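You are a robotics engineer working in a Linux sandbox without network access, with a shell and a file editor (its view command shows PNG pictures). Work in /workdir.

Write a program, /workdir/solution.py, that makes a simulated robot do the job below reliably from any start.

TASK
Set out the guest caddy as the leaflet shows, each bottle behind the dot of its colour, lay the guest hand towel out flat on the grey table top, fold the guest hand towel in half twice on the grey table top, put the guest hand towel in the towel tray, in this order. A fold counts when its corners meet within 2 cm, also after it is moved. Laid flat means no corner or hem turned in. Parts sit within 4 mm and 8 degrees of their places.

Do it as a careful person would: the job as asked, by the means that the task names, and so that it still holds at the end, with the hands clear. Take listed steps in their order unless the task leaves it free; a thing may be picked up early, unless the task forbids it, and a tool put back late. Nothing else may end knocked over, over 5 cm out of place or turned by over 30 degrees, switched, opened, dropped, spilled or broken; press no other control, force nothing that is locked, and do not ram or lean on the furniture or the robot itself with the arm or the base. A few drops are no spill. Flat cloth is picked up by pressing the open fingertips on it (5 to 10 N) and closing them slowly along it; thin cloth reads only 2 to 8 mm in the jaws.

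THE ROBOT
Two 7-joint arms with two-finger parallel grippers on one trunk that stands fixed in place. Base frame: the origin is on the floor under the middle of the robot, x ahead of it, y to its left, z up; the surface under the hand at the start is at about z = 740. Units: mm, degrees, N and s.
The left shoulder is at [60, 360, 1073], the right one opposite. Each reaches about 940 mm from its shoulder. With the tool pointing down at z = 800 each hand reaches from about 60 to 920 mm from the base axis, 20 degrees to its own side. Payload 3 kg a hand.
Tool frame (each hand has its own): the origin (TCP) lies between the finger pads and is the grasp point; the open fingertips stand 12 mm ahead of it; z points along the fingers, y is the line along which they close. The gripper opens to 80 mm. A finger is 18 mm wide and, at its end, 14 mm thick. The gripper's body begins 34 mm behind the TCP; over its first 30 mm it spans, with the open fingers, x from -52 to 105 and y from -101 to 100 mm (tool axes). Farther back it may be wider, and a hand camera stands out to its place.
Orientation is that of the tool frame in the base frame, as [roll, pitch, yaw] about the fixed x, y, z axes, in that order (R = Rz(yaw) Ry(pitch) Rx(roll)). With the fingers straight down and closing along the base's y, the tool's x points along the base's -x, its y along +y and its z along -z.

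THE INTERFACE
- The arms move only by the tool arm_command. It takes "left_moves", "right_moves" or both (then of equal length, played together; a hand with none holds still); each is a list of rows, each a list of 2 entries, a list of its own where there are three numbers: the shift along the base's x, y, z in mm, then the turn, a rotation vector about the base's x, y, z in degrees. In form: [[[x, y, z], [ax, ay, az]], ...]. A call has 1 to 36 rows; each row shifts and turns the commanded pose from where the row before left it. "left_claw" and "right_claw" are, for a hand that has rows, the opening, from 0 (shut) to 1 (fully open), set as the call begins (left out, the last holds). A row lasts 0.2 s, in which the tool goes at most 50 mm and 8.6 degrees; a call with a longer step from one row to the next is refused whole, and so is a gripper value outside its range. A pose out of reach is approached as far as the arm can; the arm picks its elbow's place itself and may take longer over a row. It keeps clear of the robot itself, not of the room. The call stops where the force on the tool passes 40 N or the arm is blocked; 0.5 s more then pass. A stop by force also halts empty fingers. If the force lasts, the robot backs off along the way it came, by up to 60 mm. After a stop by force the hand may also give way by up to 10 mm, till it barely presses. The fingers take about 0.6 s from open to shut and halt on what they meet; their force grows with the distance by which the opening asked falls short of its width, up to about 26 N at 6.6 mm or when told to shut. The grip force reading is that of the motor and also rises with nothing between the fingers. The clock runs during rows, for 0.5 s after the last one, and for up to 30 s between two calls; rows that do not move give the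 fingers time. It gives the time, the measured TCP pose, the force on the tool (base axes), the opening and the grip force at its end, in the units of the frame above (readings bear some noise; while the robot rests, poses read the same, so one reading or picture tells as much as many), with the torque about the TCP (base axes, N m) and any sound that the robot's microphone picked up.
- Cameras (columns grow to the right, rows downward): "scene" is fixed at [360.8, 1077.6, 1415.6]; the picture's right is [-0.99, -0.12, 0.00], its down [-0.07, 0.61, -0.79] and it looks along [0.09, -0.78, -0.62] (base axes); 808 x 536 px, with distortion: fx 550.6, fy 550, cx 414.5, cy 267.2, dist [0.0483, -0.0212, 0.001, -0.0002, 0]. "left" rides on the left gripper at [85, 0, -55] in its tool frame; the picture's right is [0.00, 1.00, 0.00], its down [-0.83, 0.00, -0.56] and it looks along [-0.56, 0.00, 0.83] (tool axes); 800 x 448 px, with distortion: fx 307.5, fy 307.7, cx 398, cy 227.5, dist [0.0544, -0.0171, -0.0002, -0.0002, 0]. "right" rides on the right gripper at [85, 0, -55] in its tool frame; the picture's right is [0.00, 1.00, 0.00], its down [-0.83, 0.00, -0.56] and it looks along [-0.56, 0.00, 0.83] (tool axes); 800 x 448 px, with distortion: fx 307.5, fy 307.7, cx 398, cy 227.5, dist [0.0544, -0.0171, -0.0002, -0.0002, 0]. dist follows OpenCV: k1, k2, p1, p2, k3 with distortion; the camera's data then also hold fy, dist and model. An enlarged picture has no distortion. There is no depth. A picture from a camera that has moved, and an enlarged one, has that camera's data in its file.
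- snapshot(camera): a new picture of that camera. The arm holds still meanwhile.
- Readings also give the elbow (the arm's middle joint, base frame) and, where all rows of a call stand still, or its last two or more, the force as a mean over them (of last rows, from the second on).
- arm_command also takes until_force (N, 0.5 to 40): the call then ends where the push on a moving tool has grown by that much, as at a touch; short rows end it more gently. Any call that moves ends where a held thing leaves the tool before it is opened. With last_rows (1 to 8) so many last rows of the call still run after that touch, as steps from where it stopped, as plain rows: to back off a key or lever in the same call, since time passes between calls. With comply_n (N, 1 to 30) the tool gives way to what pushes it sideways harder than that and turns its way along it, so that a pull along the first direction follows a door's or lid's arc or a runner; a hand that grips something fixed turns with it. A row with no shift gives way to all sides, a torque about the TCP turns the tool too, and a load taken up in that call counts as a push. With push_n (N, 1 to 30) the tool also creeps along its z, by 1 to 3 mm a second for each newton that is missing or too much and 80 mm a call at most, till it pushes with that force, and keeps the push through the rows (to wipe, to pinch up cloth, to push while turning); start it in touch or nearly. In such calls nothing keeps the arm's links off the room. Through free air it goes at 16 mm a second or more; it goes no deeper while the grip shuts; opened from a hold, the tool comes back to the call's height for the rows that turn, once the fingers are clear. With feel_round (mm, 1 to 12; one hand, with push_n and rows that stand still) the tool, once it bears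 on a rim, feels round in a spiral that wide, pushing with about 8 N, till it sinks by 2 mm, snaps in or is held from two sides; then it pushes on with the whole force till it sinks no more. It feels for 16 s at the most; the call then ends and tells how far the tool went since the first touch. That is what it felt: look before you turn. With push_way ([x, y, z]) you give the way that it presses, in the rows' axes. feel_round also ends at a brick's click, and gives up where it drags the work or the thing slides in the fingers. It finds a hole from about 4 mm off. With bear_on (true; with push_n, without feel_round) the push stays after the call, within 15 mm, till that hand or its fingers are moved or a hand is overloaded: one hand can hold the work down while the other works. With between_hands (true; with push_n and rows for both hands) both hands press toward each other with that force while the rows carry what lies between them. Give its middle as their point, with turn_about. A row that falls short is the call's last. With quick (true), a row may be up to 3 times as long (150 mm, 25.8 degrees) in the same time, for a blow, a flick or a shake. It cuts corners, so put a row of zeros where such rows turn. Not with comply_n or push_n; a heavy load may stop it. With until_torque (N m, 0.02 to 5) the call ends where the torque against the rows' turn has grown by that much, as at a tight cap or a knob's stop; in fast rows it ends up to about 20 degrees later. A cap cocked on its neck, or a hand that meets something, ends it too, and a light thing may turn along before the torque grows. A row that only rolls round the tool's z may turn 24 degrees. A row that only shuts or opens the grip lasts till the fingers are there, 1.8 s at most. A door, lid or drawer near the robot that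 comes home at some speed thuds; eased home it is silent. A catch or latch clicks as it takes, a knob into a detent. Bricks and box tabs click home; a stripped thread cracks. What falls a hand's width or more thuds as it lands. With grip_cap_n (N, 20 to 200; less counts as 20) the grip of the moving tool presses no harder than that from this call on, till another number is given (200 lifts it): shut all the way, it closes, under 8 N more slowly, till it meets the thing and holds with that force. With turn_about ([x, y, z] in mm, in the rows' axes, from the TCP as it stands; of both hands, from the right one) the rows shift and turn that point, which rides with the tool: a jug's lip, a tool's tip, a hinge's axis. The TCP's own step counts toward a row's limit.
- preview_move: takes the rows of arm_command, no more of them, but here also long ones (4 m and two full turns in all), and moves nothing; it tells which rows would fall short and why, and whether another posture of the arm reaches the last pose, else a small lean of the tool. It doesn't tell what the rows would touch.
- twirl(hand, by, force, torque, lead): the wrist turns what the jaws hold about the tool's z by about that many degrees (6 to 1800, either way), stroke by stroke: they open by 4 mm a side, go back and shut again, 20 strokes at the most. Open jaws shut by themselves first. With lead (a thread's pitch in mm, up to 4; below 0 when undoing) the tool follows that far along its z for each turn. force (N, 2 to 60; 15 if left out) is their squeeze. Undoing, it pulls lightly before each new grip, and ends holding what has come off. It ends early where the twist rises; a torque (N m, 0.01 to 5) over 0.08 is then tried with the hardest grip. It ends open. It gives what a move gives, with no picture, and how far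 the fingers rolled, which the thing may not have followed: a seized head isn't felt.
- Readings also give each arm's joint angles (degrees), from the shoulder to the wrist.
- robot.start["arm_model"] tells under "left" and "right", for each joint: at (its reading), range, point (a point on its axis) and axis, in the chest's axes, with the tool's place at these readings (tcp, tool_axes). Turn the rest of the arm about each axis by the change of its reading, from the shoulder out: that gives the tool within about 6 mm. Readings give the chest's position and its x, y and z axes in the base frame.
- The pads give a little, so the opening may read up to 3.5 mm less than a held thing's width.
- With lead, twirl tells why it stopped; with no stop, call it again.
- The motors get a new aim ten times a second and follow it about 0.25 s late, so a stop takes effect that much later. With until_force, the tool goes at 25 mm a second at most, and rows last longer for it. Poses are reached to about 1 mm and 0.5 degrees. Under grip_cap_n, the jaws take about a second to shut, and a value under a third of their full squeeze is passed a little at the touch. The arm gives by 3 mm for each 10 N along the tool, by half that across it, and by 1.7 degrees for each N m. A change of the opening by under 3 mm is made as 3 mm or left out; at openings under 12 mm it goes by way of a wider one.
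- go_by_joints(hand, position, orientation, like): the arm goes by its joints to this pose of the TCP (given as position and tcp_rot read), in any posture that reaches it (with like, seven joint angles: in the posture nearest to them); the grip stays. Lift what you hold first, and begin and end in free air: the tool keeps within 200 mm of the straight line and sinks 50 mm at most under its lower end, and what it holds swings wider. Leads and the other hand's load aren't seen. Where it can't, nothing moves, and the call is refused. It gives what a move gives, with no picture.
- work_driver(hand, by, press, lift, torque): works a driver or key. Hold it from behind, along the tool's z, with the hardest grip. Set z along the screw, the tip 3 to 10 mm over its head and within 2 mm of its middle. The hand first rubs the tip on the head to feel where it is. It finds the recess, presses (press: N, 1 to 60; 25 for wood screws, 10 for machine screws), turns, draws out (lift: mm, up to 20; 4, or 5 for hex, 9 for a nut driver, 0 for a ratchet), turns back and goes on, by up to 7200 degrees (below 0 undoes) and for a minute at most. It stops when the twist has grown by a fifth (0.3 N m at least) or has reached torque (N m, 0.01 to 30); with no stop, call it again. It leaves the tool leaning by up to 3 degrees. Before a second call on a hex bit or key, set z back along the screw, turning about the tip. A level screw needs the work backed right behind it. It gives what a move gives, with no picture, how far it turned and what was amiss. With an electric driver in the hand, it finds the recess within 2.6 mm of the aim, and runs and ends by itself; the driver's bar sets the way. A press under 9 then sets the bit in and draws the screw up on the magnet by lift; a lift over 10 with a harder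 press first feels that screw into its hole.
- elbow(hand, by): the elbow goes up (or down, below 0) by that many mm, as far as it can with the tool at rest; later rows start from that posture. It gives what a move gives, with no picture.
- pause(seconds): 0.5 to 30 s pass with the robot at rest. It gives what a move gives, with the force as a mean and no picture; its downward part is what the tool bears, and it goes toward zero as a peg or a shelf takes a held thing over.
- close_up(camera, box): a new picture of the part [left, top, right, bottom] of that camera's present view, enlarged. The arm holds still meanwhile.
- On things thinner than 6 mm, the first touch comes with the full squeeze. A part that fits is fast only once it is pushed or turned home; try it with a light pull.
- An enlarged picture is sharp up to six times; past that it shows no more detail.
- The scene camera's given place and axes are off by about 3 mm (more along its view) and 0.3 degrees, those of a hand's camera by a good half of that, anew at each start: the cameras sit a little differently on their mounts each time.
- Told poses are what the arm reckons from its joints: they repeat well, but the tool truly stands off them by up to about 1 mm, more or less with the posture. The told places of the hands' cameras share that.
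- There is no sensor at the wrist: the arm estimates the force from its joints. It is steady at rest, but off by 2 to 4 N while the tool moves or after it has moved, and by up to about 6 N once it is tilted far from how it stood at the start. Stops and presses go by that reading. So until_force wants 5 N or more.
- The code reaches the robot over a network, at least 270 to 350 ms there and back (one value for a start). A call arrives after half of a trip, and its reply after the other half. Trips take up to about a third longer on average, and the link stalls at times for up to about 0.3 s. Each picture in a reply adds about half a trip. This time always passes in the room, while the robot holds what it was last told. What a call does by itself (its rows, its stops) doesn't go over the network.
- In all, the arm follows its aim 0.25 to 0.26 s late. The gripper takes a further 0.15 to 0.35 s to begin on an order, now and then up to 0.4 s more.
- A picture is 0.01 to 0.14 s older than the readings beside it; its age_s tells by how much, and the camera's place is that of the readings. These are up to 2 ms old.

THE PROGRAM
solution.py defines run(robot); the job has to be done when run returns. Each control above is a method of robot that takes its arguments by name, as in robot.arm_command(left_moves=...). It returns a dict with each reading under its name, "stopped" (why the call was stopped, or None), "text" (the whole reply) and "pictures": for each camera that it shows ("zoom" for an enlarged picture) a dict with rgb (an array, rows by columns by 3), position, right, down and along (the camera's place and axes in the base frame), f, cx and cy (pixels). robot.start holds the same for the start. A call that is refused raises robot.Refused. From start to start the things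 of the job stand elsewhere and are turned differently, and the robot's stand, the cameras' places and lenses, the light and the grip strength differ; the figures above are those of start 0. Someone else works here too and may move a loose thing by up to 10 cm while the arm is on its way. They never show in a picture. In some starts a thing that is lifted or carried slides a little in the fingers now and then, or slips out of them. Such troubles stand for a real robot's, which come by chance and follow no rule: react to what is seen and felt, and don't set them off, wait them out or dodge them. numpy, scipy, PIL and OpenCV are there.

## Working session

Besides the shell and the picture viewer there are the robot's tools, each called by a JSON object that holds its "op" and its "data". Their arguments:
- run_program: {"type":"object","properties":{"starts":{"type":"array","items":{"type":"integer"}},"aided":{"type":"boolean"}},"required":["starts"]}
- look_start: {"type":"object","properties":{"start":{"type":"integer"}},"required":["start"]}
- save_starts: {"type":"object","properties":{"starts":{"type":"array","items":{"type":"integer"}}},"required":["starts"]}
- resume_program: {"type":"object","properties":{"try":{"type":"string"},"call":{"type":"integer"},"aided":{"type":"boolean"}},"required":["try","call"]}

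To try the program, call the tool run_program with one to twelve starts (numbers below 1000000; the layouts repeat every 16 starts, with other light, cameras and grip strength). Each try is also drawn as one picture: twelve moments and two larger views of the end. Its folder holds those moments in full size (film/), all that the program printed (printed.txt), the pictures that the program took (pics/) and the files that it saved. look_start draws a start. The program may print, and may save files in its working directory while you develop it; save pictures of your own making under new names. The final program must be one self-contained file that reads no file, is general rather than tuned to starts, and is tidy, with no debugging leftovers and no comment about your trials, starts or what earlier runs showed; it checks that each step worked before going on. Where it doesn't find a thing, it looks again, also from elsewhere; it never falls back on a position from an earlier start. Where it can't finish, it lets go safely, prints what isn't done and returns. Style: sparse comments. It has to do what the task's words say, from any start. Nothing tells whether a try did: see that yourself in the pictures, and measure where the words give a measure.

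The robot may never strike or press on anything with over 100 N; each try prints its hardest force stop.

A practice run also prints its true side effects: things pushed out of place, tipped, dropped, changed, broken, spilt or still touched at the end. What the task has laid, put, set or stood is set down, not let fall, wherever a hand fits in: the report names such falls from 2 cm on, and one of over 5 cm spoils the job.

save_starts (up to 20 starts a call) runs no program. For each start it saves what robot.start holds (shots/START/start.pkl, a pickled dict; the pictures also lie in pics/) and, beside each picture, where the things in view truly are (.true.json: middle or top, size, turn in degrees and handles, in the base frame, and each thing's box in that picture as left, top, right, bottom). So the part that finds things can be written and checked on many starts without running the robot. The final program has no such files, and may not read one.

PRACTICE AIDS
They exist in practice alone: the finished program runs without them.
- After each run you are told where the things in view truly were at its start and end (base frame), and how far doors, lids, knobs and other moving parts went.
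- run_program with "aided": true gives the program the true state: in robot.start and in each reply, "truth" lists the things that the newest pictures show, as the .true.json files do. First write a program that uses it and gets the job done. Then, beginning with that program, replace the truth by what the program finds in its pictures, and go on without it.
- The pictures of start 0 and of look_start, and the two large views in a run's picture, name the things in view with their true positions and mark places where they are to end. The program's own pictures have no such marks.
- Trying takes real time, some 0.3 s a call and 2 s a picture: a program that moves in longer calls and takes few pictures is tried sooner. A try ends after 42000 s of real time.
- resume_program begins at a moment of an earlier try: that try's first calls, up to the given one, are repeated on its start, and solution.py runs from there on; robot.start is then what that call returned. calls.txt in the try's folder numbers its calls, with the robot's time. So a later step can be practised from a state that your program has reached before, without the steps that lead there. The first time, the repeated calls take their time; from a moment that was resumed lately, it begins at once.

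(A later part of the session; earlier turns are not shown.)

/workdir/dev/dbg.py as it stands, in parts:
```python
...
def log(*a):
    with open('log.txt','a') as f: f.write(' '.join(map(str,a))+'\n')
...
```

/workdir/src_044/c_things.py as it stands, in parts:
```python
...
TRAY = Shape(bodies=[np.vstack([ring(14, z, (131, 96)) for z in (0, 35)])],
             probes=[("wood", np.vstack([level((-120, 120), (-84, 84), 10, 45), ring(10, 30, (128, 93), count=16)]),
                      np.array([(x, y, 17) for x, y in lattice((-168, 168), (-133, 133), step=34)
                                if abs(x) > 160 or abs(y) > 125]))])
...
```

View /workdir/runs/044_start261/film.png

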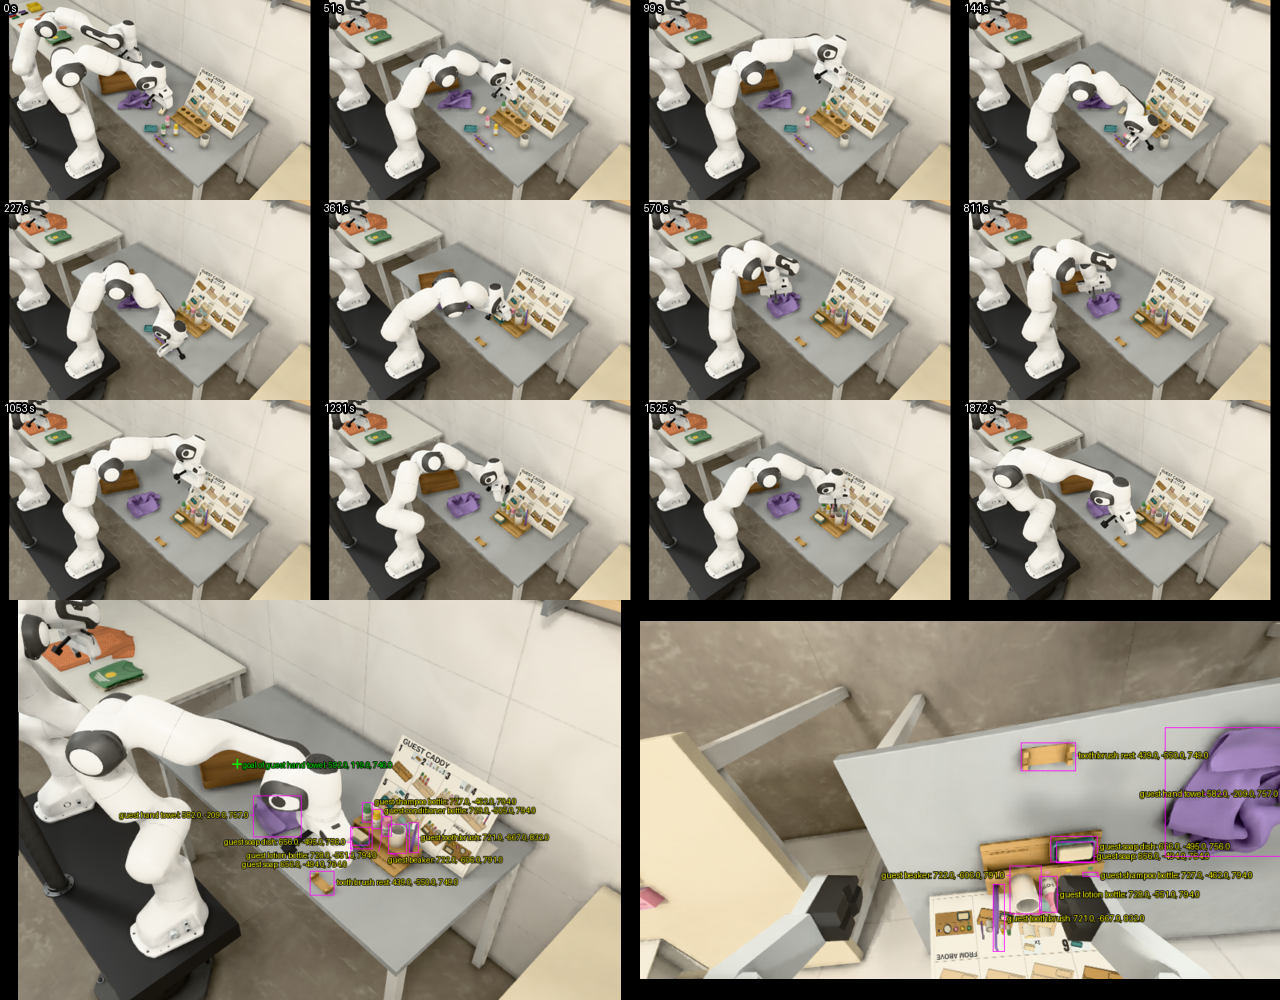

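```bash
cd /workdir; cat > /tmp/s44.sh <<'E'
for n in "$@"; do echo "== $n"; awk '/choose_site/{p=1} p' /workdir/runs/$n/log.txt | grep -vE "gauge|TRIM|shift|STOP.*force on the tool changed|drop lean|PREVIEW|sight 25|INSP|lay sure|would fall|hems|is_flat -> True|unfold ->|see_brush|look_over|judge" | sed -E 's/ \[\(\[.*\)\]//; s/pinch -> //; s/, 7([0-9][0-9])\]/|\1]/g; s/, /,/g; s/ pitch.*//; s/\]\] [01]\.[0-9]+ [78].*/]]/; s/^[0-9]+ //; s/draw_taut [0-9.]+ ->/taut/; s/stopped in row [0-9]+//; s/; the commanded.*//; /look a0.2[456] \[2/d; /look a0.(49|5[012]) \[/s/ \[\[.*//; /look a(0.9[89]|1.0)/s/ \[\[.*//; /look a/s/ \[\[.*//; /pleat/s/ \[\[.*//; s/\.[0-9] / /' | cut -c1-110 | tr '\n' ';' | sed 's/  */ /g; s/;\([0-9.]* \(ERR\|TRAY\|DONE\)\)/\n\1/g'; echo; done
E
bash /tmp/s44.sh 044_start{256,259,260,262,264,267,269,270,271}
```

```text
== 044_start256
374 choose_site -> None [362.2 284.1] [562.2 244.1] 1 edge 286 cpu2;387 look a0.29 [186,178,193,232];412 pleat -> True [8.4];419 drag -> True ;422 look a0.37 False;447 True L1/1 d34 gap[4.8,5.0];457 taut 130.24 ;483 look a0.97 [411,294,414,291];483 is_flat -> False ;505 True L1/1 d34 gap[4.6,4.6];511 taut 128.77 ;539 look a0.99 [414,295,410,292];562 True L1/1 d34 gap[4.8,4.8]
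579 ERR1 1 [-6,14,5] [9,18,16];590 look a0.51 [210,305,205,302];621 True L2/2 d56 gap[7.4,14.2];678 True L4/1 d44 gap[6.2]
690 ERR2 True 16.8 [[-7,13,7],[-3,17,15],[-7,0,20]] 17;719 True L4/4 d66 gap[16.8];735 transfer -> True ;758 True L4/1 d44 gap[5.3]
770 TRAY True 15.9 [[-5,18,13],[6,15,19],[4,2,25]] 19;785 set_out -> [] 
785 DONE {'caddy': [],'towel': []};
== 044_start259
468 choose_site -> None [418.4 222.3] [618.4 182.3] 1 edge 286 cpu2;483 look a0.30 [182,189,200,231];503 True L1/1 d34 gap[4.5,4.6];513 taut 128.28 ;542 look a1.00 [412,296,414,297];566 True L1/1 d34 gap[4.6,3.9]
584 ERR1 0 [-7,13,7] [18,21,0];595 look a0.51 [209,308,206,305];617 True L2/1 d48 gap[10.7,4.6];632 look a0.51 [199,314,203,301];655 True L2/1 d48 gap[9.2,4.6];671 look a0.50 [198,314,204,303];694 True L2/1 d48 gap[8.8,4.3];714 look a0.50 [198,316,203,303];737 True L2/1 d48 gap[4.3,4.3];743 taut 118.39 ;777 look a1.00 [417,300,417,291];802 True L1/1 d34 gap[4.3,4.3]
820 ERR1 0 [-6,15,6] [17,26,6];833 look a0.51 [203,310,207,305];856 True L2/1 d48 gap[10.9,4.6];871 look a0.50 [199,314,205,298];895 True L2/1 d48 gap[5.2,4.6];901 taut 128.12 ;929 look a1.00 [414,297,413,297];953 True L1/1 d34 gap[4.3,4.0]
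973 ERR1 0 [-13,17,6] [0,26,7];985 look a0.51 [199,312,208,307];1007 True L2/1 d48 gap[12.6,4.5];1023 look a0.50 [189,316,201,305];1045 True L2/1 d48 gap[5.0,4.6];1051 taut 131.64 ;1078 look a0.99 [412,298,410,293]
1078 ERR1 0 [-401,31,22] [-408,45,4];1081 look a1.00 [412,300,414,292]
1081 ERR1 0 [-401,31,22] [-408,45,4];1084 look a1.00 [412,300,414,292]
1084 ERR1 0 [-401,31,22] [-408,45,4];1086 look a1.00 [412,299,413,293]
1086 ERR1 0 [-401,31,22] [-408,45,4];1087 look a1.00 [412,299,414,293];1099 choose_site -> None [394.4 222.3] [594.4 182.3] 1 edge 286 cpu2;1119 True L1/1 d34 gap[3.0,3.1];1125 taut 127.64 ;1152 look a1.00 [414,299,413,299];1176 True L1/1 d34 gap[3.8,4.5]
1194 ERR1 0 [-2,16,4] [19,20,5];1206 look a0.51 [211,309,206,303];1227 True L2/1 d48 gap[8.8,4.8];1246 look a0.50 [198,313,203,303];1269 True L2/1 d48 gap[5.1,5.0];1274 taut 124.58 ;1304 look a1.00 [413,300,414,290];1328 True L1/1 d34 gap[3.8,4.3]
1347 ERR1 0 [-7,25,0] [34,39,0];1361 look a0.52 [212,287,205,307];1383 True L2/1 d48 gap[10.9,4.3];1398 look a0.51 [173,327,191,305];1422 True L2/1 d48 gap[8.1,5.5];1437 look a0.51 [175,328,190,304];1459 True L2/1 d48 gap[7.6,4.8];1467 GIVEUP time;1483 set_out -> [] 
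1483 DONE {'caddy': [],'towel': ['its corners meeting within 2 cm']};
== 044_start260
505 choose_site -> None [424.1 45.2] [624.1 45.2] 1 edge 388 cpu3;513 look a0.28 [149,235,167,204];533 True L1/1 d34 gap[3.0,3.7]; lay short;540 taut 115.01 ;567 look a0.36 [120,331,155,301];587 True L1/1 d34 gap[3.7,4.1];593 taut 116.96 ;633 look a0.75 [264,340,305,308];654 True L1/1 d34 gap[3.7,3.0];661 taut 120.17 ;691 look a0.80 [262,386,315,307];711 True L1/1 d34 gap[4.1,4.4];718 taut 130.04 ;742 look a0.77 [283,312,295,345];771 True L1/1 d34 gap[4.8,4.8];778 taut 127.86 ;808 look a0.98 [407,296,407,294];828 True L1/1 d34 gap[4.8,4.8]
845 ERR1 1 [-7,16,8] [14,21,7];854 look a0.51 [206,308,203,304];875 True L2/2 d56 gap[7.4,5.2];929 True L4/1 d44 gap[3.3]
941 ERR2 True 14.3 [[-8,16,5],[-3,19,12],[-13,9,32]] 19;967 True L4/4 d66 gap[17.0];982 transfer -> True 
990 TRAY True 16.4 [[-4,17,9],[4,18,19],[1,3,34]] 18;1005 set_out -> [] 
1005 DONE {'caddy': [],'towel': []};
== 044_start262
560 choose_site -> None [412.7 22.6] [612.7 22.6] 1 edge 386 cpu3;566 look a0.37 [182,197,234,243];583 pleat -> True [9.0];592 drag -> True ;605 look a0.46 [201,229,281,264];628 True L1/1 d34 gap[3.7,4.7];643 taut 187.61 ;643 crosswise_site -> [432.7 72.6] ;666 look a0.83 [251,423,255,395];687 True L1/1 d34 gap[3.1,4.7];695 taut 132.54 ;722 look a0.76 [294,307,257,395]; STOP 330 736 (left hand): the arm was blocked (arm near the other arm);771 True L1/1 d34 gap[4.3,4.7];779 taut 124.42 ;807 look a0.99 [416,296,413,292];828 True L1/1 d34 gap[4.0,4.3]
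846 ERR1 0 [-10,16,13] [18,20,7];857 look a0.51 [208,304,206,302];878 True L2/1 d48 gap[7.1,3.1];884 taut 130.42 ;918 look a0.98 [416,296,413,291];939 True L1/1 d34 gap[4.7,2.8]
958 ERR1 0 [-9,13,13] [-30,21,6];968 look a0.49 [183,312,205,304];989 True L2/1 d48 gap[3.1,3.1];995 taut 131.86 ;1020 look a0.99 [418,296,411,291];1041 True L1/1 d34 gap[4.7,4.7]
1060 ERR1 0 [-5,15,14] [24,21,7];1070 look a0.51 [212,297,204,304];1091 True L2/1 d48 gap[10.2,4.7];1105 look a0.49 [193,307,202,302];1128 True L2/1 d48 gap[7.1,5.3];1134 taut 121.93 ;1165 look a0.51 False;1192 True L1/1 d34 gap[4.3,3.4]; lay short; SHORT 528 1194 left hand out of reach,approached as far as the arm can row 8 (row 8: the arm would meet the ;1204 put_down -> False ;1219 look a0.24 [378,28,378,40];1240 True L1/1 d34 gap[5.3,7.4]; lay short;1256 taut 187.40 ;1256 crosswise_site -> [432.7 72.6] ;1283 look a0.42 [216,278,200,374];1306 True L1/1 d34 gap[3.1,5.0];1320 taut 189.41 ;1320 crosswise_site -> [432.7 72.6] ;1342 look a0.43 False;1370 False L1/1 d34 gap[3.4,0.3];1381 look a0.43 False;1404 True L1/1 d38 gap[3.4,12.7]; lay short;1413 taut 140.23 ;1439 look a0.33 [123,378,50,383];1461 True L1/1 d34 gap[5.0,5.3]; lay short;1469 taut 121.32 ;1483 GIVEUP time;1502 plan beaker -> [None False] cpu3;1502 put_in beaker -> False cpu3;1502 set_out -> [beaker] [0.63,0.62] cpu4
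1502 DONE {'caddy': ['beaker'],'towel': ['its corners meeting within 2 cm']};
== 044_start264
381 choose_site -> None [346.8 4.2] [546.8 4.2] 1 edge 335 cpu3;386 look a0.30 [181,181,208,235];402 pleat -> True [11.2];410 drag -> True ;413 look a0.32 False;439 True L1/1 d34 gap[4.6,5.0];448 taut 124.46 ;473 look a0.97 [396,295,406,294];473 is_flat -> False ;494 True L1/1 d34 gap[4.6,3.7];506 taut 185.64 ;506 crosswise_site -> [366.8 54.2] ;529 look a0.86 [268,399,299,403];563 True L1/1 d34 gap[4.4,3.5];570 taut 125.45 ;600 look a0.97 [402,299,409,291];600 is_flat -> False ;621 True L1/1 d34 gap[4.0,2.9];628 taut 128.06 ;653 look a0.99 [411,298,412,289];676 True L1/1 d34 gap[4.7,4.4]
693 ERR1 1 [-3,14,13] [3,19,18];705 look a0.51 [207,308,206,301];727 True L2/2 d56 gap[8.9,12.5]
759 ERR2 True 15.9 [[-2,14,7],[-3,14,13],[-10,-3,38]] 19;789 True L4/4 d66 gap[17.8];804 transfer -> True 
812 TRAY True 17.5 [[-12,15,13],[-3,15,17],[0,-5,33]] 23;825 set_out -> [] 
825 DONE {'caddy': [],'towel': []};
== 044_start267
365 choose_site -> None [372. -46.7] [572. -46.7] -1 edge 336 cpu4;372 look a0.30 [186,190,184,234];396 True L1/1 d34 gap[4.8,5.3];405 taut 123.66 ;429 look a0.99 [411,295,412,292];452 True L1/1 d34 gap[4.8,4.8]
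471 ERR1 0 [-6,15,7] [21,19,9];482 look a0.52 [206,303,212,303];504 True L2/1 d48 gap[3.3,9.7];518 look a0.50 [203,308,199,302];541 True L2/1 d48 gap[3.1,9.5];556 look a0.50 [202,310,203,296];582 True L2/1 d48 gap[3.1,4.6];588 taut 119.45 ;616 look a0.98 [414,296,415,287];638 True L1/1 d34 gap[4.6,4.6]
656 ERR1 0 [-6,9,12] [17,15,3];667 look a0.50 [206,305,207,299];689 True L2/1 d48 gap[3.5,5.1];695 taut 126.80 ;721 look a0.88 [400,300,350,292];743 True L1/1 d34 gap[9.5,4.8]; lay short;750 taut 114.27 ;775 look a0.68 [280,297,280,304];798 True L1/1 d34 gap[3.3,4.8];804 taut 129.33 ;830 look a1.00 [415,297,411,295];855 True L1/1 d34 gap[3.3,4.6]
873 ERR1 0 [-4,15,13] [20,24,0];883 look a0.52 [208,310,205,301];905 True L2/1 d48 gap[4.2,4.8];911 taut 126.03 ;935 look a0.87 [365,298,364,297];956 True L1/1 d34 gap[4.8,4.8];962 taut 131.23 ;991 look a0.99 [416,299,416,291];1014 True L1/1 d34 gap[5.1,4.4]
1032 ERR1 1 [-9,12,4] [6,14,4];1043 look a0.51 [208,303,208,304];1067 True L2/2 d56 gap[11.9,7.3]
1098 ERR2 True 17.9 [[-7,12,8],[-7,18,18],[-9,1,23]] 19;1147 True L4/4 d66 gap[21.3];1166 transfer -> True ;1193 True L4/1 d44 gap[5.1]
1208 TRAY True 18.3 [[-8,16,13],[-10,19,20],[-6,1,27]] 22;1223 set_out -> [] 
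1223 DONE {'caddy': [],'towel': []};
== 044_start269
440 choose_site -> None [214.4 42.7] [414.4 42.7] 1 edge 187 cpu3;446 look a0.31 [186,196,188,229];462 pleat -> True [9.0];470 drag -> True ;473 look a0.36 False;503 True L1/1 d34 gap[4.9,4.6];513 taut 128.20 ;544 look a1.00 [415,296,414,295]
555 ERR1 0 [-412,0,-1] [-413,3,5];561 look a1.00 [414,296,415,295]
566 ERR1 0 [-412,0,-1] [-413,3,5];572 look a1.00 [412,296,413,295]
577 ERR1 0 [-412,0,-1] [-413,3,5];583 look a1.00 [413,296,413,296]
589 ERR1 0 [-412,0,-1] [-413,3,5];595 look a1.00 [414,296,413,296];595 choose_site -> None [214.4 34.7] [454.4 74.7] 1 edge 187 cpu3;right hand would fa;right hand would fal;right hand would fal;630 True L1/1 d34 gap[3.5,4.3];637 taut 124.94 ;662 look a0.78 [226,325,284,391];683 True L1/1 d34 gap[4.9,4.6];690 taut 129.21 ;715 look a1.00 [415,296,411,297];736 True L1/1 d34 gap[4.3,4.6]
753 ERR1 1 [-1,12,6] [2,16,17];766 look a0.51 [211,306,205,300];793 True L2/2 d56 gap[8.7,12.2]
822 ERR2 True 16.8 [[0,12,8],[-4,15,17],[-8,1,29]] 16;851 True L4/4 d66 gap[19.1];867 transfer -> True 
873 TRAY True 17.3 [[10,10,14],[8,12,20],[6,-6,28]] 18;888 set_out -> [] 
888 DONE {'caddy': [],'towel': []};
== 044_start270
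431 choose_site -> None [367.6 232.7] [567.6 192.7] 1 edge 236 cpu2;447 look a0.30 [185,181,195,229];475 True L1/1 d34 gap[7.8,5.2]; lay short;484 taut 123.73 ;511 look a0.76 [314,296,310,305];532 True L1/1 d34 gap[6.3,5.2]; lay short;538 taut 133.38 ;562 look a0.47 [191,298,179,310];584 True L1/1 d34 gap[4.8,5.2];589 taut 130.53 ;614 look a1.00 [416,300,412,296];636 True L1/1 d34 gap[3.0,4.1]
653 ERR1 0 [-9,18,7] [20,25,0];663 look a0.51 [205,312,208,304];685 True L2/1 d48 gap[9.6,6.7];699 look a0.50 [199,316,205,299];721 True L2/1 d48 gap[8.9,6.7];735 look a0.50 [198,318,199,299];761 False L2/1 d48 gap[0.0,5.9];771 look a0.50 [199,317,204,298];796 True L2/1 d48 gap[5.2,6.3];802 taut 118.65 ;828 look a1.01 [416,298,417,298];851 True L1/1 d34 gap[6.7,4.4]
867 ERR1 0 [-10,14,13] [10,21,1];881 look a0.51 [206,309,207,304];903 True L2/1 d48 gap[10.7,4.8];922 look a0.50 [203,306,204,303];945 True L2/1 d48 gap[9.2,6.7];960 look a0.50 [201,311,202,303];983 True L2/1 d48 gap[4.4,5.9];989 taut 121.77 ;1016 look a0.95 [368,298,417,291];1039 True L1/1 d34 gap[3.7,5.5];1045 taut 125.53 ;1074 look a1.00 [422,296,413,296];1098 True L1/1 d34 gap[6.3,4.8]
1115 ERR1 0 [-7,12,10] [19,25,7];1125 look a0.51 [213,302,207,303];1148 True L2/1 d48 gap[8.9,6.3];1164 look a0.50 [202,311,202,301];1187 True L2/1 d48 gap[8.1,6.3];1201 look a0.50 [199,312,199,301];1224 True L2/1 d48 gap[5.2,6.7];1231 taut 134.14 ;1259 look a1.00 [409,298,417,293];1283 True L1/1 d34 gap[4.4,4.8]
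1299 ERR1 0 [-8,15,12] [22,21,7];1310 look a0.51 [213,303,206,302];1331 True L2/1 d48 gap[8.5,6.3];1345 look a0.50 [204,306,204,303];1367 True L2/1 d48 gap[7.4,6.3];1382 look a0.50 [206,307,196,303];1404 True L2/1 d48 gap[8.5,5.9];1423 look a0.50 [205,305,195,302];1444 True L2/1 d48 gap[7.4,4.4];1460 look a0.50 [206,305,192,303];1474 pleat -> True [7.8];1493 shake_out -> None ;1493 GIVEUP time;1516 set_out -> [] 
1516 DONE {'caddy': [],'towel': ['its corners meeting within 2 cm']};
== 044_start271
490 choose_site -> None [365.1 37.7] [565.1 37.7] 1 edge 337 cpu3;506 look a0.29 [177,182,198,238];532 True L1/1 d34 gap[4.6,4.6];542 taut 124.69 ;574 look a0.99 [410,298,416,293];595 True L1/1 d34 gap[4.6,4.6]
612 ERR1 0 [-4,15,6] [10,19,17];622 look a0.51 [209,309,204,300];643 True L2/1 d48 gap[6.1,5.3];649 taut 128.03 ;677 look a1.00 [414,298,412,292];698 True L1/1 d34 gap[3.4,4.9]
715 ERR1 0 [-5,14,6] [17,24,16];727 look a0.52 [213,302,206,302];746 True L2/1 d48 gap[9.9,4.6];760 look a0.50 [200,314,193,298];780 True L2/1 d48 gap[5.3,4.9];786 taut 128.49 ;812 look a0.99 [416,298,411,291];832 True L1/1 d34 gap[4.6,4.6]
852 ERR1 1 [-7,15,9] [8,20,17];861 look a0.51 [203,307,204,301];884 True L2/2 d56 gap[6.8,6.5];933 True L4/1 d44 gap[3.0]
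949 ERR2 True 16.9 [[-5,16,9],[-2,18,14],[-11,4,33]] 18;979 True L4/4 d66 gap[18.2];994 transfer -> True ;1017 True L4/1 d44 gap[4.9]
1031 TRAY True 14.2 [[-18,23,12],[-4,19,16],[-5,8,22]] 30;1045 set_out -> [] 
1045 DONE {'caddy': [],'towel': []};
```

```bash
cd /workdir; wc -l src/*.py; cat src/a_base.py
```

```text
   315 src/a_base.py
   316 src/b_sight.py
   202 src/c_things.py
   146 src/d_bench.py
   438 src/e_caddy.py
   137 src/f_outline.py
   789 src/g_towel.py
    29 src/h_main.py
  2372 total
"""Sets out the guest caddy, then lays out, folds and puts away the guest hand towel.

A pose is [x, y, z, yaw, lean x, lean y]: the tool points down, is turned by yaw (at 0 its camera
is on the robot's side), and its fingers then lean toward (lean x, lean y) by that many degrees.
"""
import copy
import itertools
import math
from collections import namedtuple

import cv2
import numpy as np
from scipy.optimize import minimize
from scipy.spatial import cKDTree
from scipy.spatial.transform import Rotation

TABLE = 740.0
HANDS = ("left", "right")
SIDE = {"left": 1, "right": -1}
OTHER = {"left": "right", "right": "left"}
SHOULDER = {"left": np.array([60.0, 360, 1073]), "right": np.array([60.0, -360, 1073])}
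CAMERA_AT = np.array([85.0, 0, -55])
FINGERTIP = 12.0
DOWNWARD = np.diag([-1.0, 1, -1])
STILL = [[0, 0, 0], [0, 0, 0]]
norm = np.linalg.norm


class GiveUp(Exception):
    """A step can't be finished."""


# ---------------------------------------------------------------- geometry

def vec(*parts):
    return np.hstack(parts).astype(float)


def unit(v):
    return v / np.maximum(norm(v, axis=-1, keepdims=True), 1e-9)


def heading(v):
    return math.degrees(math.atan2(v[1], v[0]))


def way(angle):
    angle = np.radians(angle)
    return np.stack([np.cos(angle), np.sin(angle)], -1)


def left_of(v):
    return np.stack([-v[..., 1], v[..., 0]], -1)


def wrap(angle, middle=0.0, span=360.0):
    return (angle - middle + span / 2) % span - span / 2 + middle


def cost_of(option):
    return option[0]


def turn(x=0.0, y=0.0, z=0.0):
    return cv2.Rodrigues(np.radians(vec(x, y, z)))[0]


def rigid(rotation, origin):
    frame = np.eye(4)
    frame[:3, :3], frame[:3, 3] = rotation, origin
    return frame


def upright(xy, z=TABLE, yaw=0.0):
    return rigid(turn(z=yaw), vec(xy[:2], z))


def stands(frame):
    return frame[2, 2] > 0.7


def roll_of(frame):
    """How far a lying thing has rolled from having its y axis up."""
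    return math.degrees(math.atan2(frame[2, 0], frame[2, 1]))


def carry(frame, points):
    return np.asarray(points) @ frame[:3, :3].T + frame[:3, 3]


def at_height(xy, z):
    xy = np.asarray(xy, float)
    return np.concatenate([xy, np.full(xy.shape[:-1] + (1,), float(z))], -1)


def axes(pose):
    return turn(pose[5], -pose[4]) @ turn(z=pose[3]) @ DOWNWARD


def frame_of(pose):
    return rigid(axes(pose), pose[:3])


def azimuth(hand, xy):
    return heading(xy[:2] - SHOULDER[hand][:2])


def easy_yaw(hand, xy, yaw, span=360.0):
    """The equivalent yaw nearest to the middle of the last joint's range."""
    return wrap(yaw, azimuth(hand, xy) - 45 * SIDE[hand], span)


def pose_of(hand, frame):
    z = frame[:3, 2]
    lean = unit(z[:2]) * math.degrees(math.atan2(norm(z[:2]), -z[2]))
    yaw = heading((turn(lean[1], -lean[0]).T @ frame[:3, :3] @ DOWNWARD)[:, 0])
    return vec(frame[:3, 3], easy_yaw(hand, frame[:3, 3], yaw), lean)


def moved(pose, xy=(0, 0), z=0.0):
    return pose + vec(xy, z, 0, 0, 0)


def tips_at(xy, z, yaw=0.0, lean=(0, 0)):
    pose = vec(xy, z, yaw, lean)
    pose[:3] -= FINGERTIP * axes(pose)[:, 2]
    return pose


def stretch(hand, pose):
    """Distance from the shoulder to the wrist."""
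    z = axes(pose)[:, 2]
    d = SHOULDER[hand] - (pose[:3] - 207 * z)
    along = d @ z
    return math.hypot(along, math.sqrt(max(d @ d - along ** 2, 0)) - 88)


def strain(hand, pose):
    """0 for an easy pose, more toward the arm's limits, infinite beyond them."""
    length = stretch(hand, pose)
    twist = abs(pose[3] - azimuth(hand, pose) + 45 * SIDE[hand])
    if not 222 < length < 686 or twist > 155:
        return math.inf
    return 0.5 * max(0, 270 - length, length - 640) + 0.3 * max(0, twist - 110) + 2 * max(0, twist - 147)


# ---------------------------------------------------------------- obstacles

class Block:
    """An upright prism on the table: a rectangle, grown by a radius."""

    def __init__(self, middle, top, half=(0, 0), yaw=0.0, radius=0.0):
        self.middle, self.top, self.half, self.radius = vec(middle[:2]), top, vec(half), radius
        self.axes = turn(z=yaw)[:2, :2]

    def beside(self, xy):
        q = np.abs((xy - self.middle) @ self.axes) - self.half
        return norm(np.maximum(q, 0), axis=-1) + np.minimum(q.max(-1), 0) - self.radius

    def distance(self, points, far=40.0):
        points = points[points[:, 2] < self.top + far]
        if not len(points):
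            return far
        side, above = self.beside(points[:, :2]), points[:, 2] - self.top
        outside = np.hypot(np.maximum(side, 0), np.maximum(above, 0))
        return (outside + np.minimum(np.maximum(side, above), 0)).min()


class Heap(Block):
    """Discs round these spots."""

    def __init__(self, spots, top, radius):
        super().__init__((0, 0), top, radius=radius)
        self.spots = cKDTree(spots)

    def beside(self, xy):
        return self.spots.query(xy)[0] - self.radius


def lattice(*spans, step=14.0):
    lines = [np.linspace(a, b, math.ceil(abs(b - a) / step) + 1) for a, b in spans]
    return np.stack(np.meshgrid(*lines, indexing="ij"), -1).reshape(-1, len(spans))


PALM = np.vstack([
    lattice((-20, 20), (-101, 101), (-34, -34)),
    lattice((-24, 24), (-101, 101), (-60, -60), step=24),
    lattice((-32, 32), (-101, 101), (-95, -95), step=32),
    lattice((-52, -28), (-35, 35), (-85, -45), step=24),
    lattice((45, 106), (-21, 21), (-80, -40), step=21),
    *[at_height(r * way(np.arange(0, 360, 30)), z) for r, z in ((50, -105), (55, -150), (62, -200), (62, -250))],
])


def fingers(gap):
    one = np.vstack([lattice((-9, 9), (gap / 2, gap / 2 + thick), (z, z), step=9)
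                     for z, thick in ((12, 14), (-5, 15), (-18, 21), (-30, 26))])
    return np.vstack([one, one * (1, -1, 1)])


def crowding(pose, gap, blocks, gripped=(), room=12.0):
    """0 where the hand has room, more as it nears things, infinite where it would touch."""
    frame = frame_of(pose)
    palm, tips = carry(frame, PALM), carry(frame, fingers(gap))
    if palm[:, 2].min() < TABLE + 4 or tips[:, 2].min() < TABLE + 0.5:
        return math.inf
    whole = np.vstack([palm, tips])
    gaps = np.array([b.distance(whole) for b in blocks] + [b.distance(palm) + 6 for b in gripped] + [room])
    return math.inf if gaps.min() < 0.5 else float(np.sum(np.maximum(room - gaps, 0) ** 2) * 40 / room ** 2)


# ---------------------------------------------------------------- arms

class Arms:
    def __init__(self, robot):
        self.robot, self.now = robot, robot.start

    def frame(self, hand):
        rotation = Rotation.from_euler("xyz", self.now[hand + "_tcp_rot"], degrees=True)
        return rigid(rotation.as_matrix(), self.now[hand + "_position"])

    def pose(self, hand):
        return pose_of(hand, self.frame(hand))

    def gap(self, hand):
        return self.now[hand + "_finger_gap"]

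    def rows(self, paths, step, swing):
        """Rows that take each hand through its list of poses, all hands in time."""
        paths = {hand: [self.pose(hand), *path] for hand, path in paths.items()}
        rows = {hand: [] for hand in paths}
        for legs in zip(*[zip(path, path[1:]) for path in paths.values()]):
            count = max(math.ceil(max(norm((b - a)[:3]) / step, (abs(b[3] - a[3]) + norm((b - a)[4:])) / swing, 1))
                        for a, b in legs)
            for hand, (a, b) in zip(paths, legs):
                poses = np.linspace(a, b, count + 1)
                for p, q in zip(poses, poses[1:]):
                    spin = Rotation.from_matrix(axes(q) @ axes(p).T).as_rotvec(degrees=True)
                    rows[hand].append([(q - p)[:3].tolist(), spin.tolist()])
        return rows

    def command(self, rows, gap=None, **options):
        for hand, moves in rows.items():
            options[hand + "_moves"] = moves
            if gap is not None:
                options[hand + "_claw"] = min(gap, 80) / 80
        self.now = self.robot.arm_command(**options)
        return not self.now["stopped"]

    def hold(self, hands, rows=1, gap=None, **options):
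        return self.command({hand: [STILL] * rows for hand in hands}, gap, **options)

    def follow(self, paths, step=48.0, gap=None, **options):
        """True if the hands went all the way."""
        rows = self.rows(paths, step, 8.4)
        for i in range(0, max(map(len, rows.values())), 36):
            if not self.command({hand: moves[i:i + 36] for hand, moves in rows.items()}, gap, **options):
                return False
        if self.lag(paths) > 2.5 and not options:
            self.hold(paths)
        return self.lag(paths) < 8

    def lag(self, paths):
        return max(norm((self.pose(hand) - path[-1])[:3]) for hand, path in paths.items())

    def move(self, hand, *poses, **options):
        return self.follow({hand: poses}, **options)

    def settle(self, hand, pose):
        for _ in range(3):
            error = self.pose(hand) - pose
            if norm(error[:3]) < 0.4 and norm(error[3:]) < 0.4:
                break
            self.move(hand, pose, pose)

    def route(self, hand, start, goal, height):
        """Up, round the shoulder at no less than that height, and down."""
        first, last = start.copy(), goal.copy()
        first[2], last[2] = max(start[2], height), max(goal[2], height)
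        shoulder = SHOULDER[hand][:2]
        path = []
        for share in np.linspace(0, 1, math.ceil(norm((last - first)[:2]) / 140) + 1)[1:]:
            pose = first + share * (last - first)
            radius = np.interp(share, (0, 1), [norm(p[:2] - shoulder) for p in (first, last)])
            angle = np.interp(share, (0, 1), [azimuth(hand, p) for p in (first, last)])
            pose[:2] = shoulder + radius * way(angle)
            path.append(pose)
        return [first] * bool(first[2] > start[2] + 1) + path + [goal] * bool(last[2] > goal[2] or not path)

    def travel(self, hand, goal, height=890.0, **options):
        if self.move(hand, *self.route(hand, self.pose(hand), goal, height), **options):
            return True
        return not self.now["stopped"] and min(self.pose(hand)[2], goal[2]) >= height and self.by_joints(hand, goal)

    def by_joints(self, hand, goal, **options):
        turns = Rotation.from_matrix(axes(goal)).as_euler("xyz", degrees=True)
        try:
            self.now = self.robot.go_by_joints(hand=hand, position=goal[:3].tolist(), orientation=turns.tolist(), **options)
        except self.robot.Refused:
            return False
        return self.lag({hand: [goal]}) < 8

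    def routes(self, goals, height):
        paths = {hand: self.route(hand, self.pose(hand), goal, height) for hand, goal in goals.items()}
        return {hand: path + path[-1:] * (max(map(len, paths.values())) - len(path)) for hand, path in paths.items()}

    def can_follow(self, paths):
        rows = self.rows(paths, 400, 60)
        try:
            reply = self.robot.preview_move(**{hand + "_moves": moves for hand, moves in rows.items()})
        except self.robot.Refused:
            return False
        return "every row is in reach" in reply["text"]
```

```bash
cd /workdir; cat src/d_bench.py src/h_main.py
```

```text
# ---------------------------------------------------------------- the table

PARKED = {hand: vec(330, 680 * SIDE[hand], 1080, 10 * SIDE[hand], 0, 0) for hand in HANDS}
UPRIGHT_ARM = [-50, -10, 0, 135, 0, 55, -40]


def yaws(limit, step):
    return [turn(z=angle) for angle in range(-limit, limit + 1, step)]


class Bench:
    """What is known of the table and of the things on it."""

    def __init__(self, robot):
        self.arms = Arms(robot)
        self.eyes = Eyes(self.arms)
        self.parts = make_parts()
        self.caddy = self.leaflet = self.tray = self.edge = None
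        self.rest = []
        self.cloth = np.zeros((0, 2))

    def headroom(self):
        """The height at which an empty hand passes over all parts."""
        return max([TABLE + 92] + [part.block(part.frame).top for part in self.parts if part.frame is not None]) + 60

    def park(self, hand):
        pose = self.arms.pose(hand)
        if norm((pose - PARKED[hand])[:3]) > 30:
            aside = eased({hand: moved(pose, (0, 150 * SIDE[hand]))})[hand]
            if norm((pose - self.arms.pose(OTHER[hand]))[:2]) < 240 and not crowding(aside, 80, self.blocks()):
                self.arms.move(hand, aside)
            if self.arms.travel(hand, PARKED[hand], 980, gap=80) and abs(self.arms.now[hand + "_joint angles"][2]) > 18:
                self.arms.by_joints(hand, PARKED[hand], like=UPRIGHT_ARM)

    def clear_hands(self):
        """Sets down whatever is still held, and takes both hands away."""
        arms = self.arms
        for hand in HANDS:
            if 1.2 < arms.gap(hand) < 75 and arms.now[hand + "_grip_force"] > 8:
                pose = arms.pose(hand)
                arms.move(hand, moved(pose, z=TABLE + 22 - pose[2]), step=10, until_force=7)
                arms.hold([hand], 3, gap=arms.gap(hand) + 20)
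        for hand in HANDS:
            self.park(hand)

    def look_at(self, xy, distance=450, hand=None):
        hand = hand or HANDS[int(xy[1] < 60)]
        poses = [looking(vec(xy, TABLE), distance, yaw, slant)
                 for slant in (4, 16, 30, -8, -20) for yaw in (0, azimuth(hand, xy))]
        self.park(OTHER[hand])
        self.arms.travel(hand, min(poses, key=lambda pose: strain(hand, pose)), 980, gap=80)
        return self.eyes.look(hand)

    def bodies(self, but=None):
        return [body for part in self.parts if part is not but and part.frame is not None for body in part.bodies()]

    def spot_caddy(self, view, hidden=()):
        view, best = view.without(self.bodies() + list(hidden)), (0, 0, None)
        if self.caddy is not None:
            frame, score = fit(CADDY, self.caddy, [view], on_table(7, 2.5))
            best = score, 1, frame
        if best[0] < 0.46:
            spots = lattice((250, 850), (-900, 300), step=8)
            found = search(CADDY, [view], spots, TABLE, yaws(40, 5), on_table(10, 4), least=0.15)
            best = max([best] + [f for f in found if f[0] > max(0.4, best[0] + 0.1)], key=cost_of)
        if best[0] < 0.33:
            return False
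        for part in self.parts:
            if part.home:
                part.frame = best[2] @ np.linalg.inv(self.caddy) @ part.frame
        self.caddy = best[2]
        return True

    def spot_leaflet(self, views):
        spots = self.caddy[:2, 3] + lattice((80, 260), (-240, 240), step=7)
        found = search(LEAFLET, views, spots, TABLE, yaws(16, 2), on_table(10, 2), least=0.15)
        if found and found[0][0] > 0.3:
            self.leaflet = found[0][2]

    def spot_edge(self, view):
        y = view.eye[1]
        found = search(TABLE_EDGE, [view], lattice((120, self.caddy[0, 3] - 70), (y, y), step=4), TABLE, [np.eye(3)],
                       [slide((1, 0, 0), 6), pivot((0, 0, 1), 2)], least=0.55, tries=2)
        for score, colour, frame in found[:1]:
            floor = carry(frame, level((-25, -25), (-200, 200), 0, 100))
            if score > 0.4 and colour > 0.55 and view.eye[0] > frame[0, 3] - 70 and view.covers(floor):
                self.edge = frame[0, 3]
        return self.edge is not None

    def spot_tray(self, views):
        if self.tray is not None:
            frame, score = fit(TRAY, self.tray, views, on_table(7, 3))
            if score > 0.36 and sum(TRAY.matches(view, frame) for view in views) > 0.35:
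                self.tray = frame
                return True
        spots = lattice((250, 850), (-150, 900), step=14)
        for score, _, frame in search(TRAY, views, spots, TABLE, yaws(90, 10), on_table(14, 6), 0.5, tries=5)[:1]:
            if score > 0.25 and (self.tray is None or max(TRAY.edges(view, frame)[3] for view in views) > 0.9):
                self.tray = frame
                return True
        return False

    def find_tray(self):
        places = [] if self.tray is None else [self.tray[:2, 3]] * 2
        for place in places[:1] + [vec(560, y) for y in (400, 650, 150)] + places[1:]:
            if self.spot_tray([self.look_at(place, 480)]) and norm(self.tray[:2, 3] - place) < 200:
                return
        raise GiveUp("the towel tray isn't found")

    def spot_cloth(self, view):
        mask = cv2.morphologyEx(np.uint8(view.mask("purple")) & view.open, cv2.MORPH_OPEN, np.ones((15, 15)))
        points = view.onto(np.argwhere(mask[::4, ::4])[:, ::-1] * 4, TABLE + 12) if mask.any() else np.zeros((0, 2))
        self.cloth = np.unique((points / 20).round(), axis=0) * 20

    def get_bearings(self):
        views = itertools.chain(self.eyes.first.values(), (self.look_at(vec(520, y)) for y in (-300, -600, 0, 300)))
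        if not any(self.spot_caddy(view) for view in views):
            raise GiveUp("the caddy isn't found")
        views = (self.look_at(self.caddy[:2, 3] - (back, -150)) for back in (220, 320, 420))
        if not any(self.spot_edge(view) for view in itertools.chain(self.eyes.first.values(), views)):
            raise GiveUp("the table's edge isn't found")
        views = [*self.eyes.first.values(), self.look_at(self.caddy[:2, 3] - (100, 0))]
        self.spot_caddy(views[-1])
        self.spot_leaflet(views)
        self.spot_tray([self.eyes.first["left"], self.eyes.look("left")])
        return views[-1]

    def fixtures(self, hollow):
        """Blocks for the things that are to stay where they are; of a hollow tray, for its walls."""
        yaw = heading(self.caddy[:, 0])
        blocks = [Block(carry(self.caddy, (x, y, 0)), TABLE + top, half, yaw) for x, y, top, half in (
            (0, 0, CADDY_FLOOR, (67, 125)), (32, 0, CADDY_PLATE, (35, 125)), (*DISH_SEAT, 14, (30, 47)))]
        front = self.caddy @ upright((95, 0), 0) if self.leaflet is None else self.leaflet
        blocks += [Block(carry(front, (97 + 12 * k, 0, 0)), TABLE + min(265, 24 * (k + 1) / LEAFLET_LEAN),
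                         (97 - 12 * k, 340 if self.leaflet is None else 210), heading(front[:, 0])) for k in range(6)]
        if self.tray is not None:
            pieces = ([(141 * side, 0, (0, 106), 3) for side in (1, -1)] + [(0, 106 * side, (141, 0), 3) for side in (1, -1)]
                      if hollow else [(0, 0, (131, 96), 14)])
            blocks += [Block(carry(self.tray, (x, y, 0)), TABLE + 35, half, heading(self.tray[:, 0]), radius)
                       for x, y, half, radius in pieces]
        return blocks + self.rest

    def blocks(self, but=None, hollow=False):
        return self.fixtures(hollow) + [p.block(p.frame) for p in self.parts if p is not but and p.frame is not None]




# ---------------------------------------------------------------- the job

def do_job(bench, undone):
    caddy = Caddy(bench)
    view = bench.get_bearings()
    caddy.read_dots(view)
    towel = Towel(bench)
    undone["caddy"] = caddy.set_out(view)
    for _ in range(2):
        if undone["caddy"]:
            towel.draw_aside()
            undone["caddy"] = caddy.set_out()
    undone["towel"] = [] if towel.put_away() else ["its corners meeting within 2 cm"]
    undone["caddy"] = ["the last check"]
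    caddy.look_over()
    undone["caddy"] = caddy.set_out()


def run(robot):
    bench = Bench(robot)
    undone = {"caddy": [part.name for part in bench.parts], "towel": ["folding it and putting it in the tray"]}
    try:
        do_job(bench, undone)
    except Exception as reason:
        print("Stopped:", reason)
    bench.clear_hands()
    print("\n".join(f"Not done, {job}: {', '.join(what)}" for job, what in undone.items() if what) or "Done.")
```

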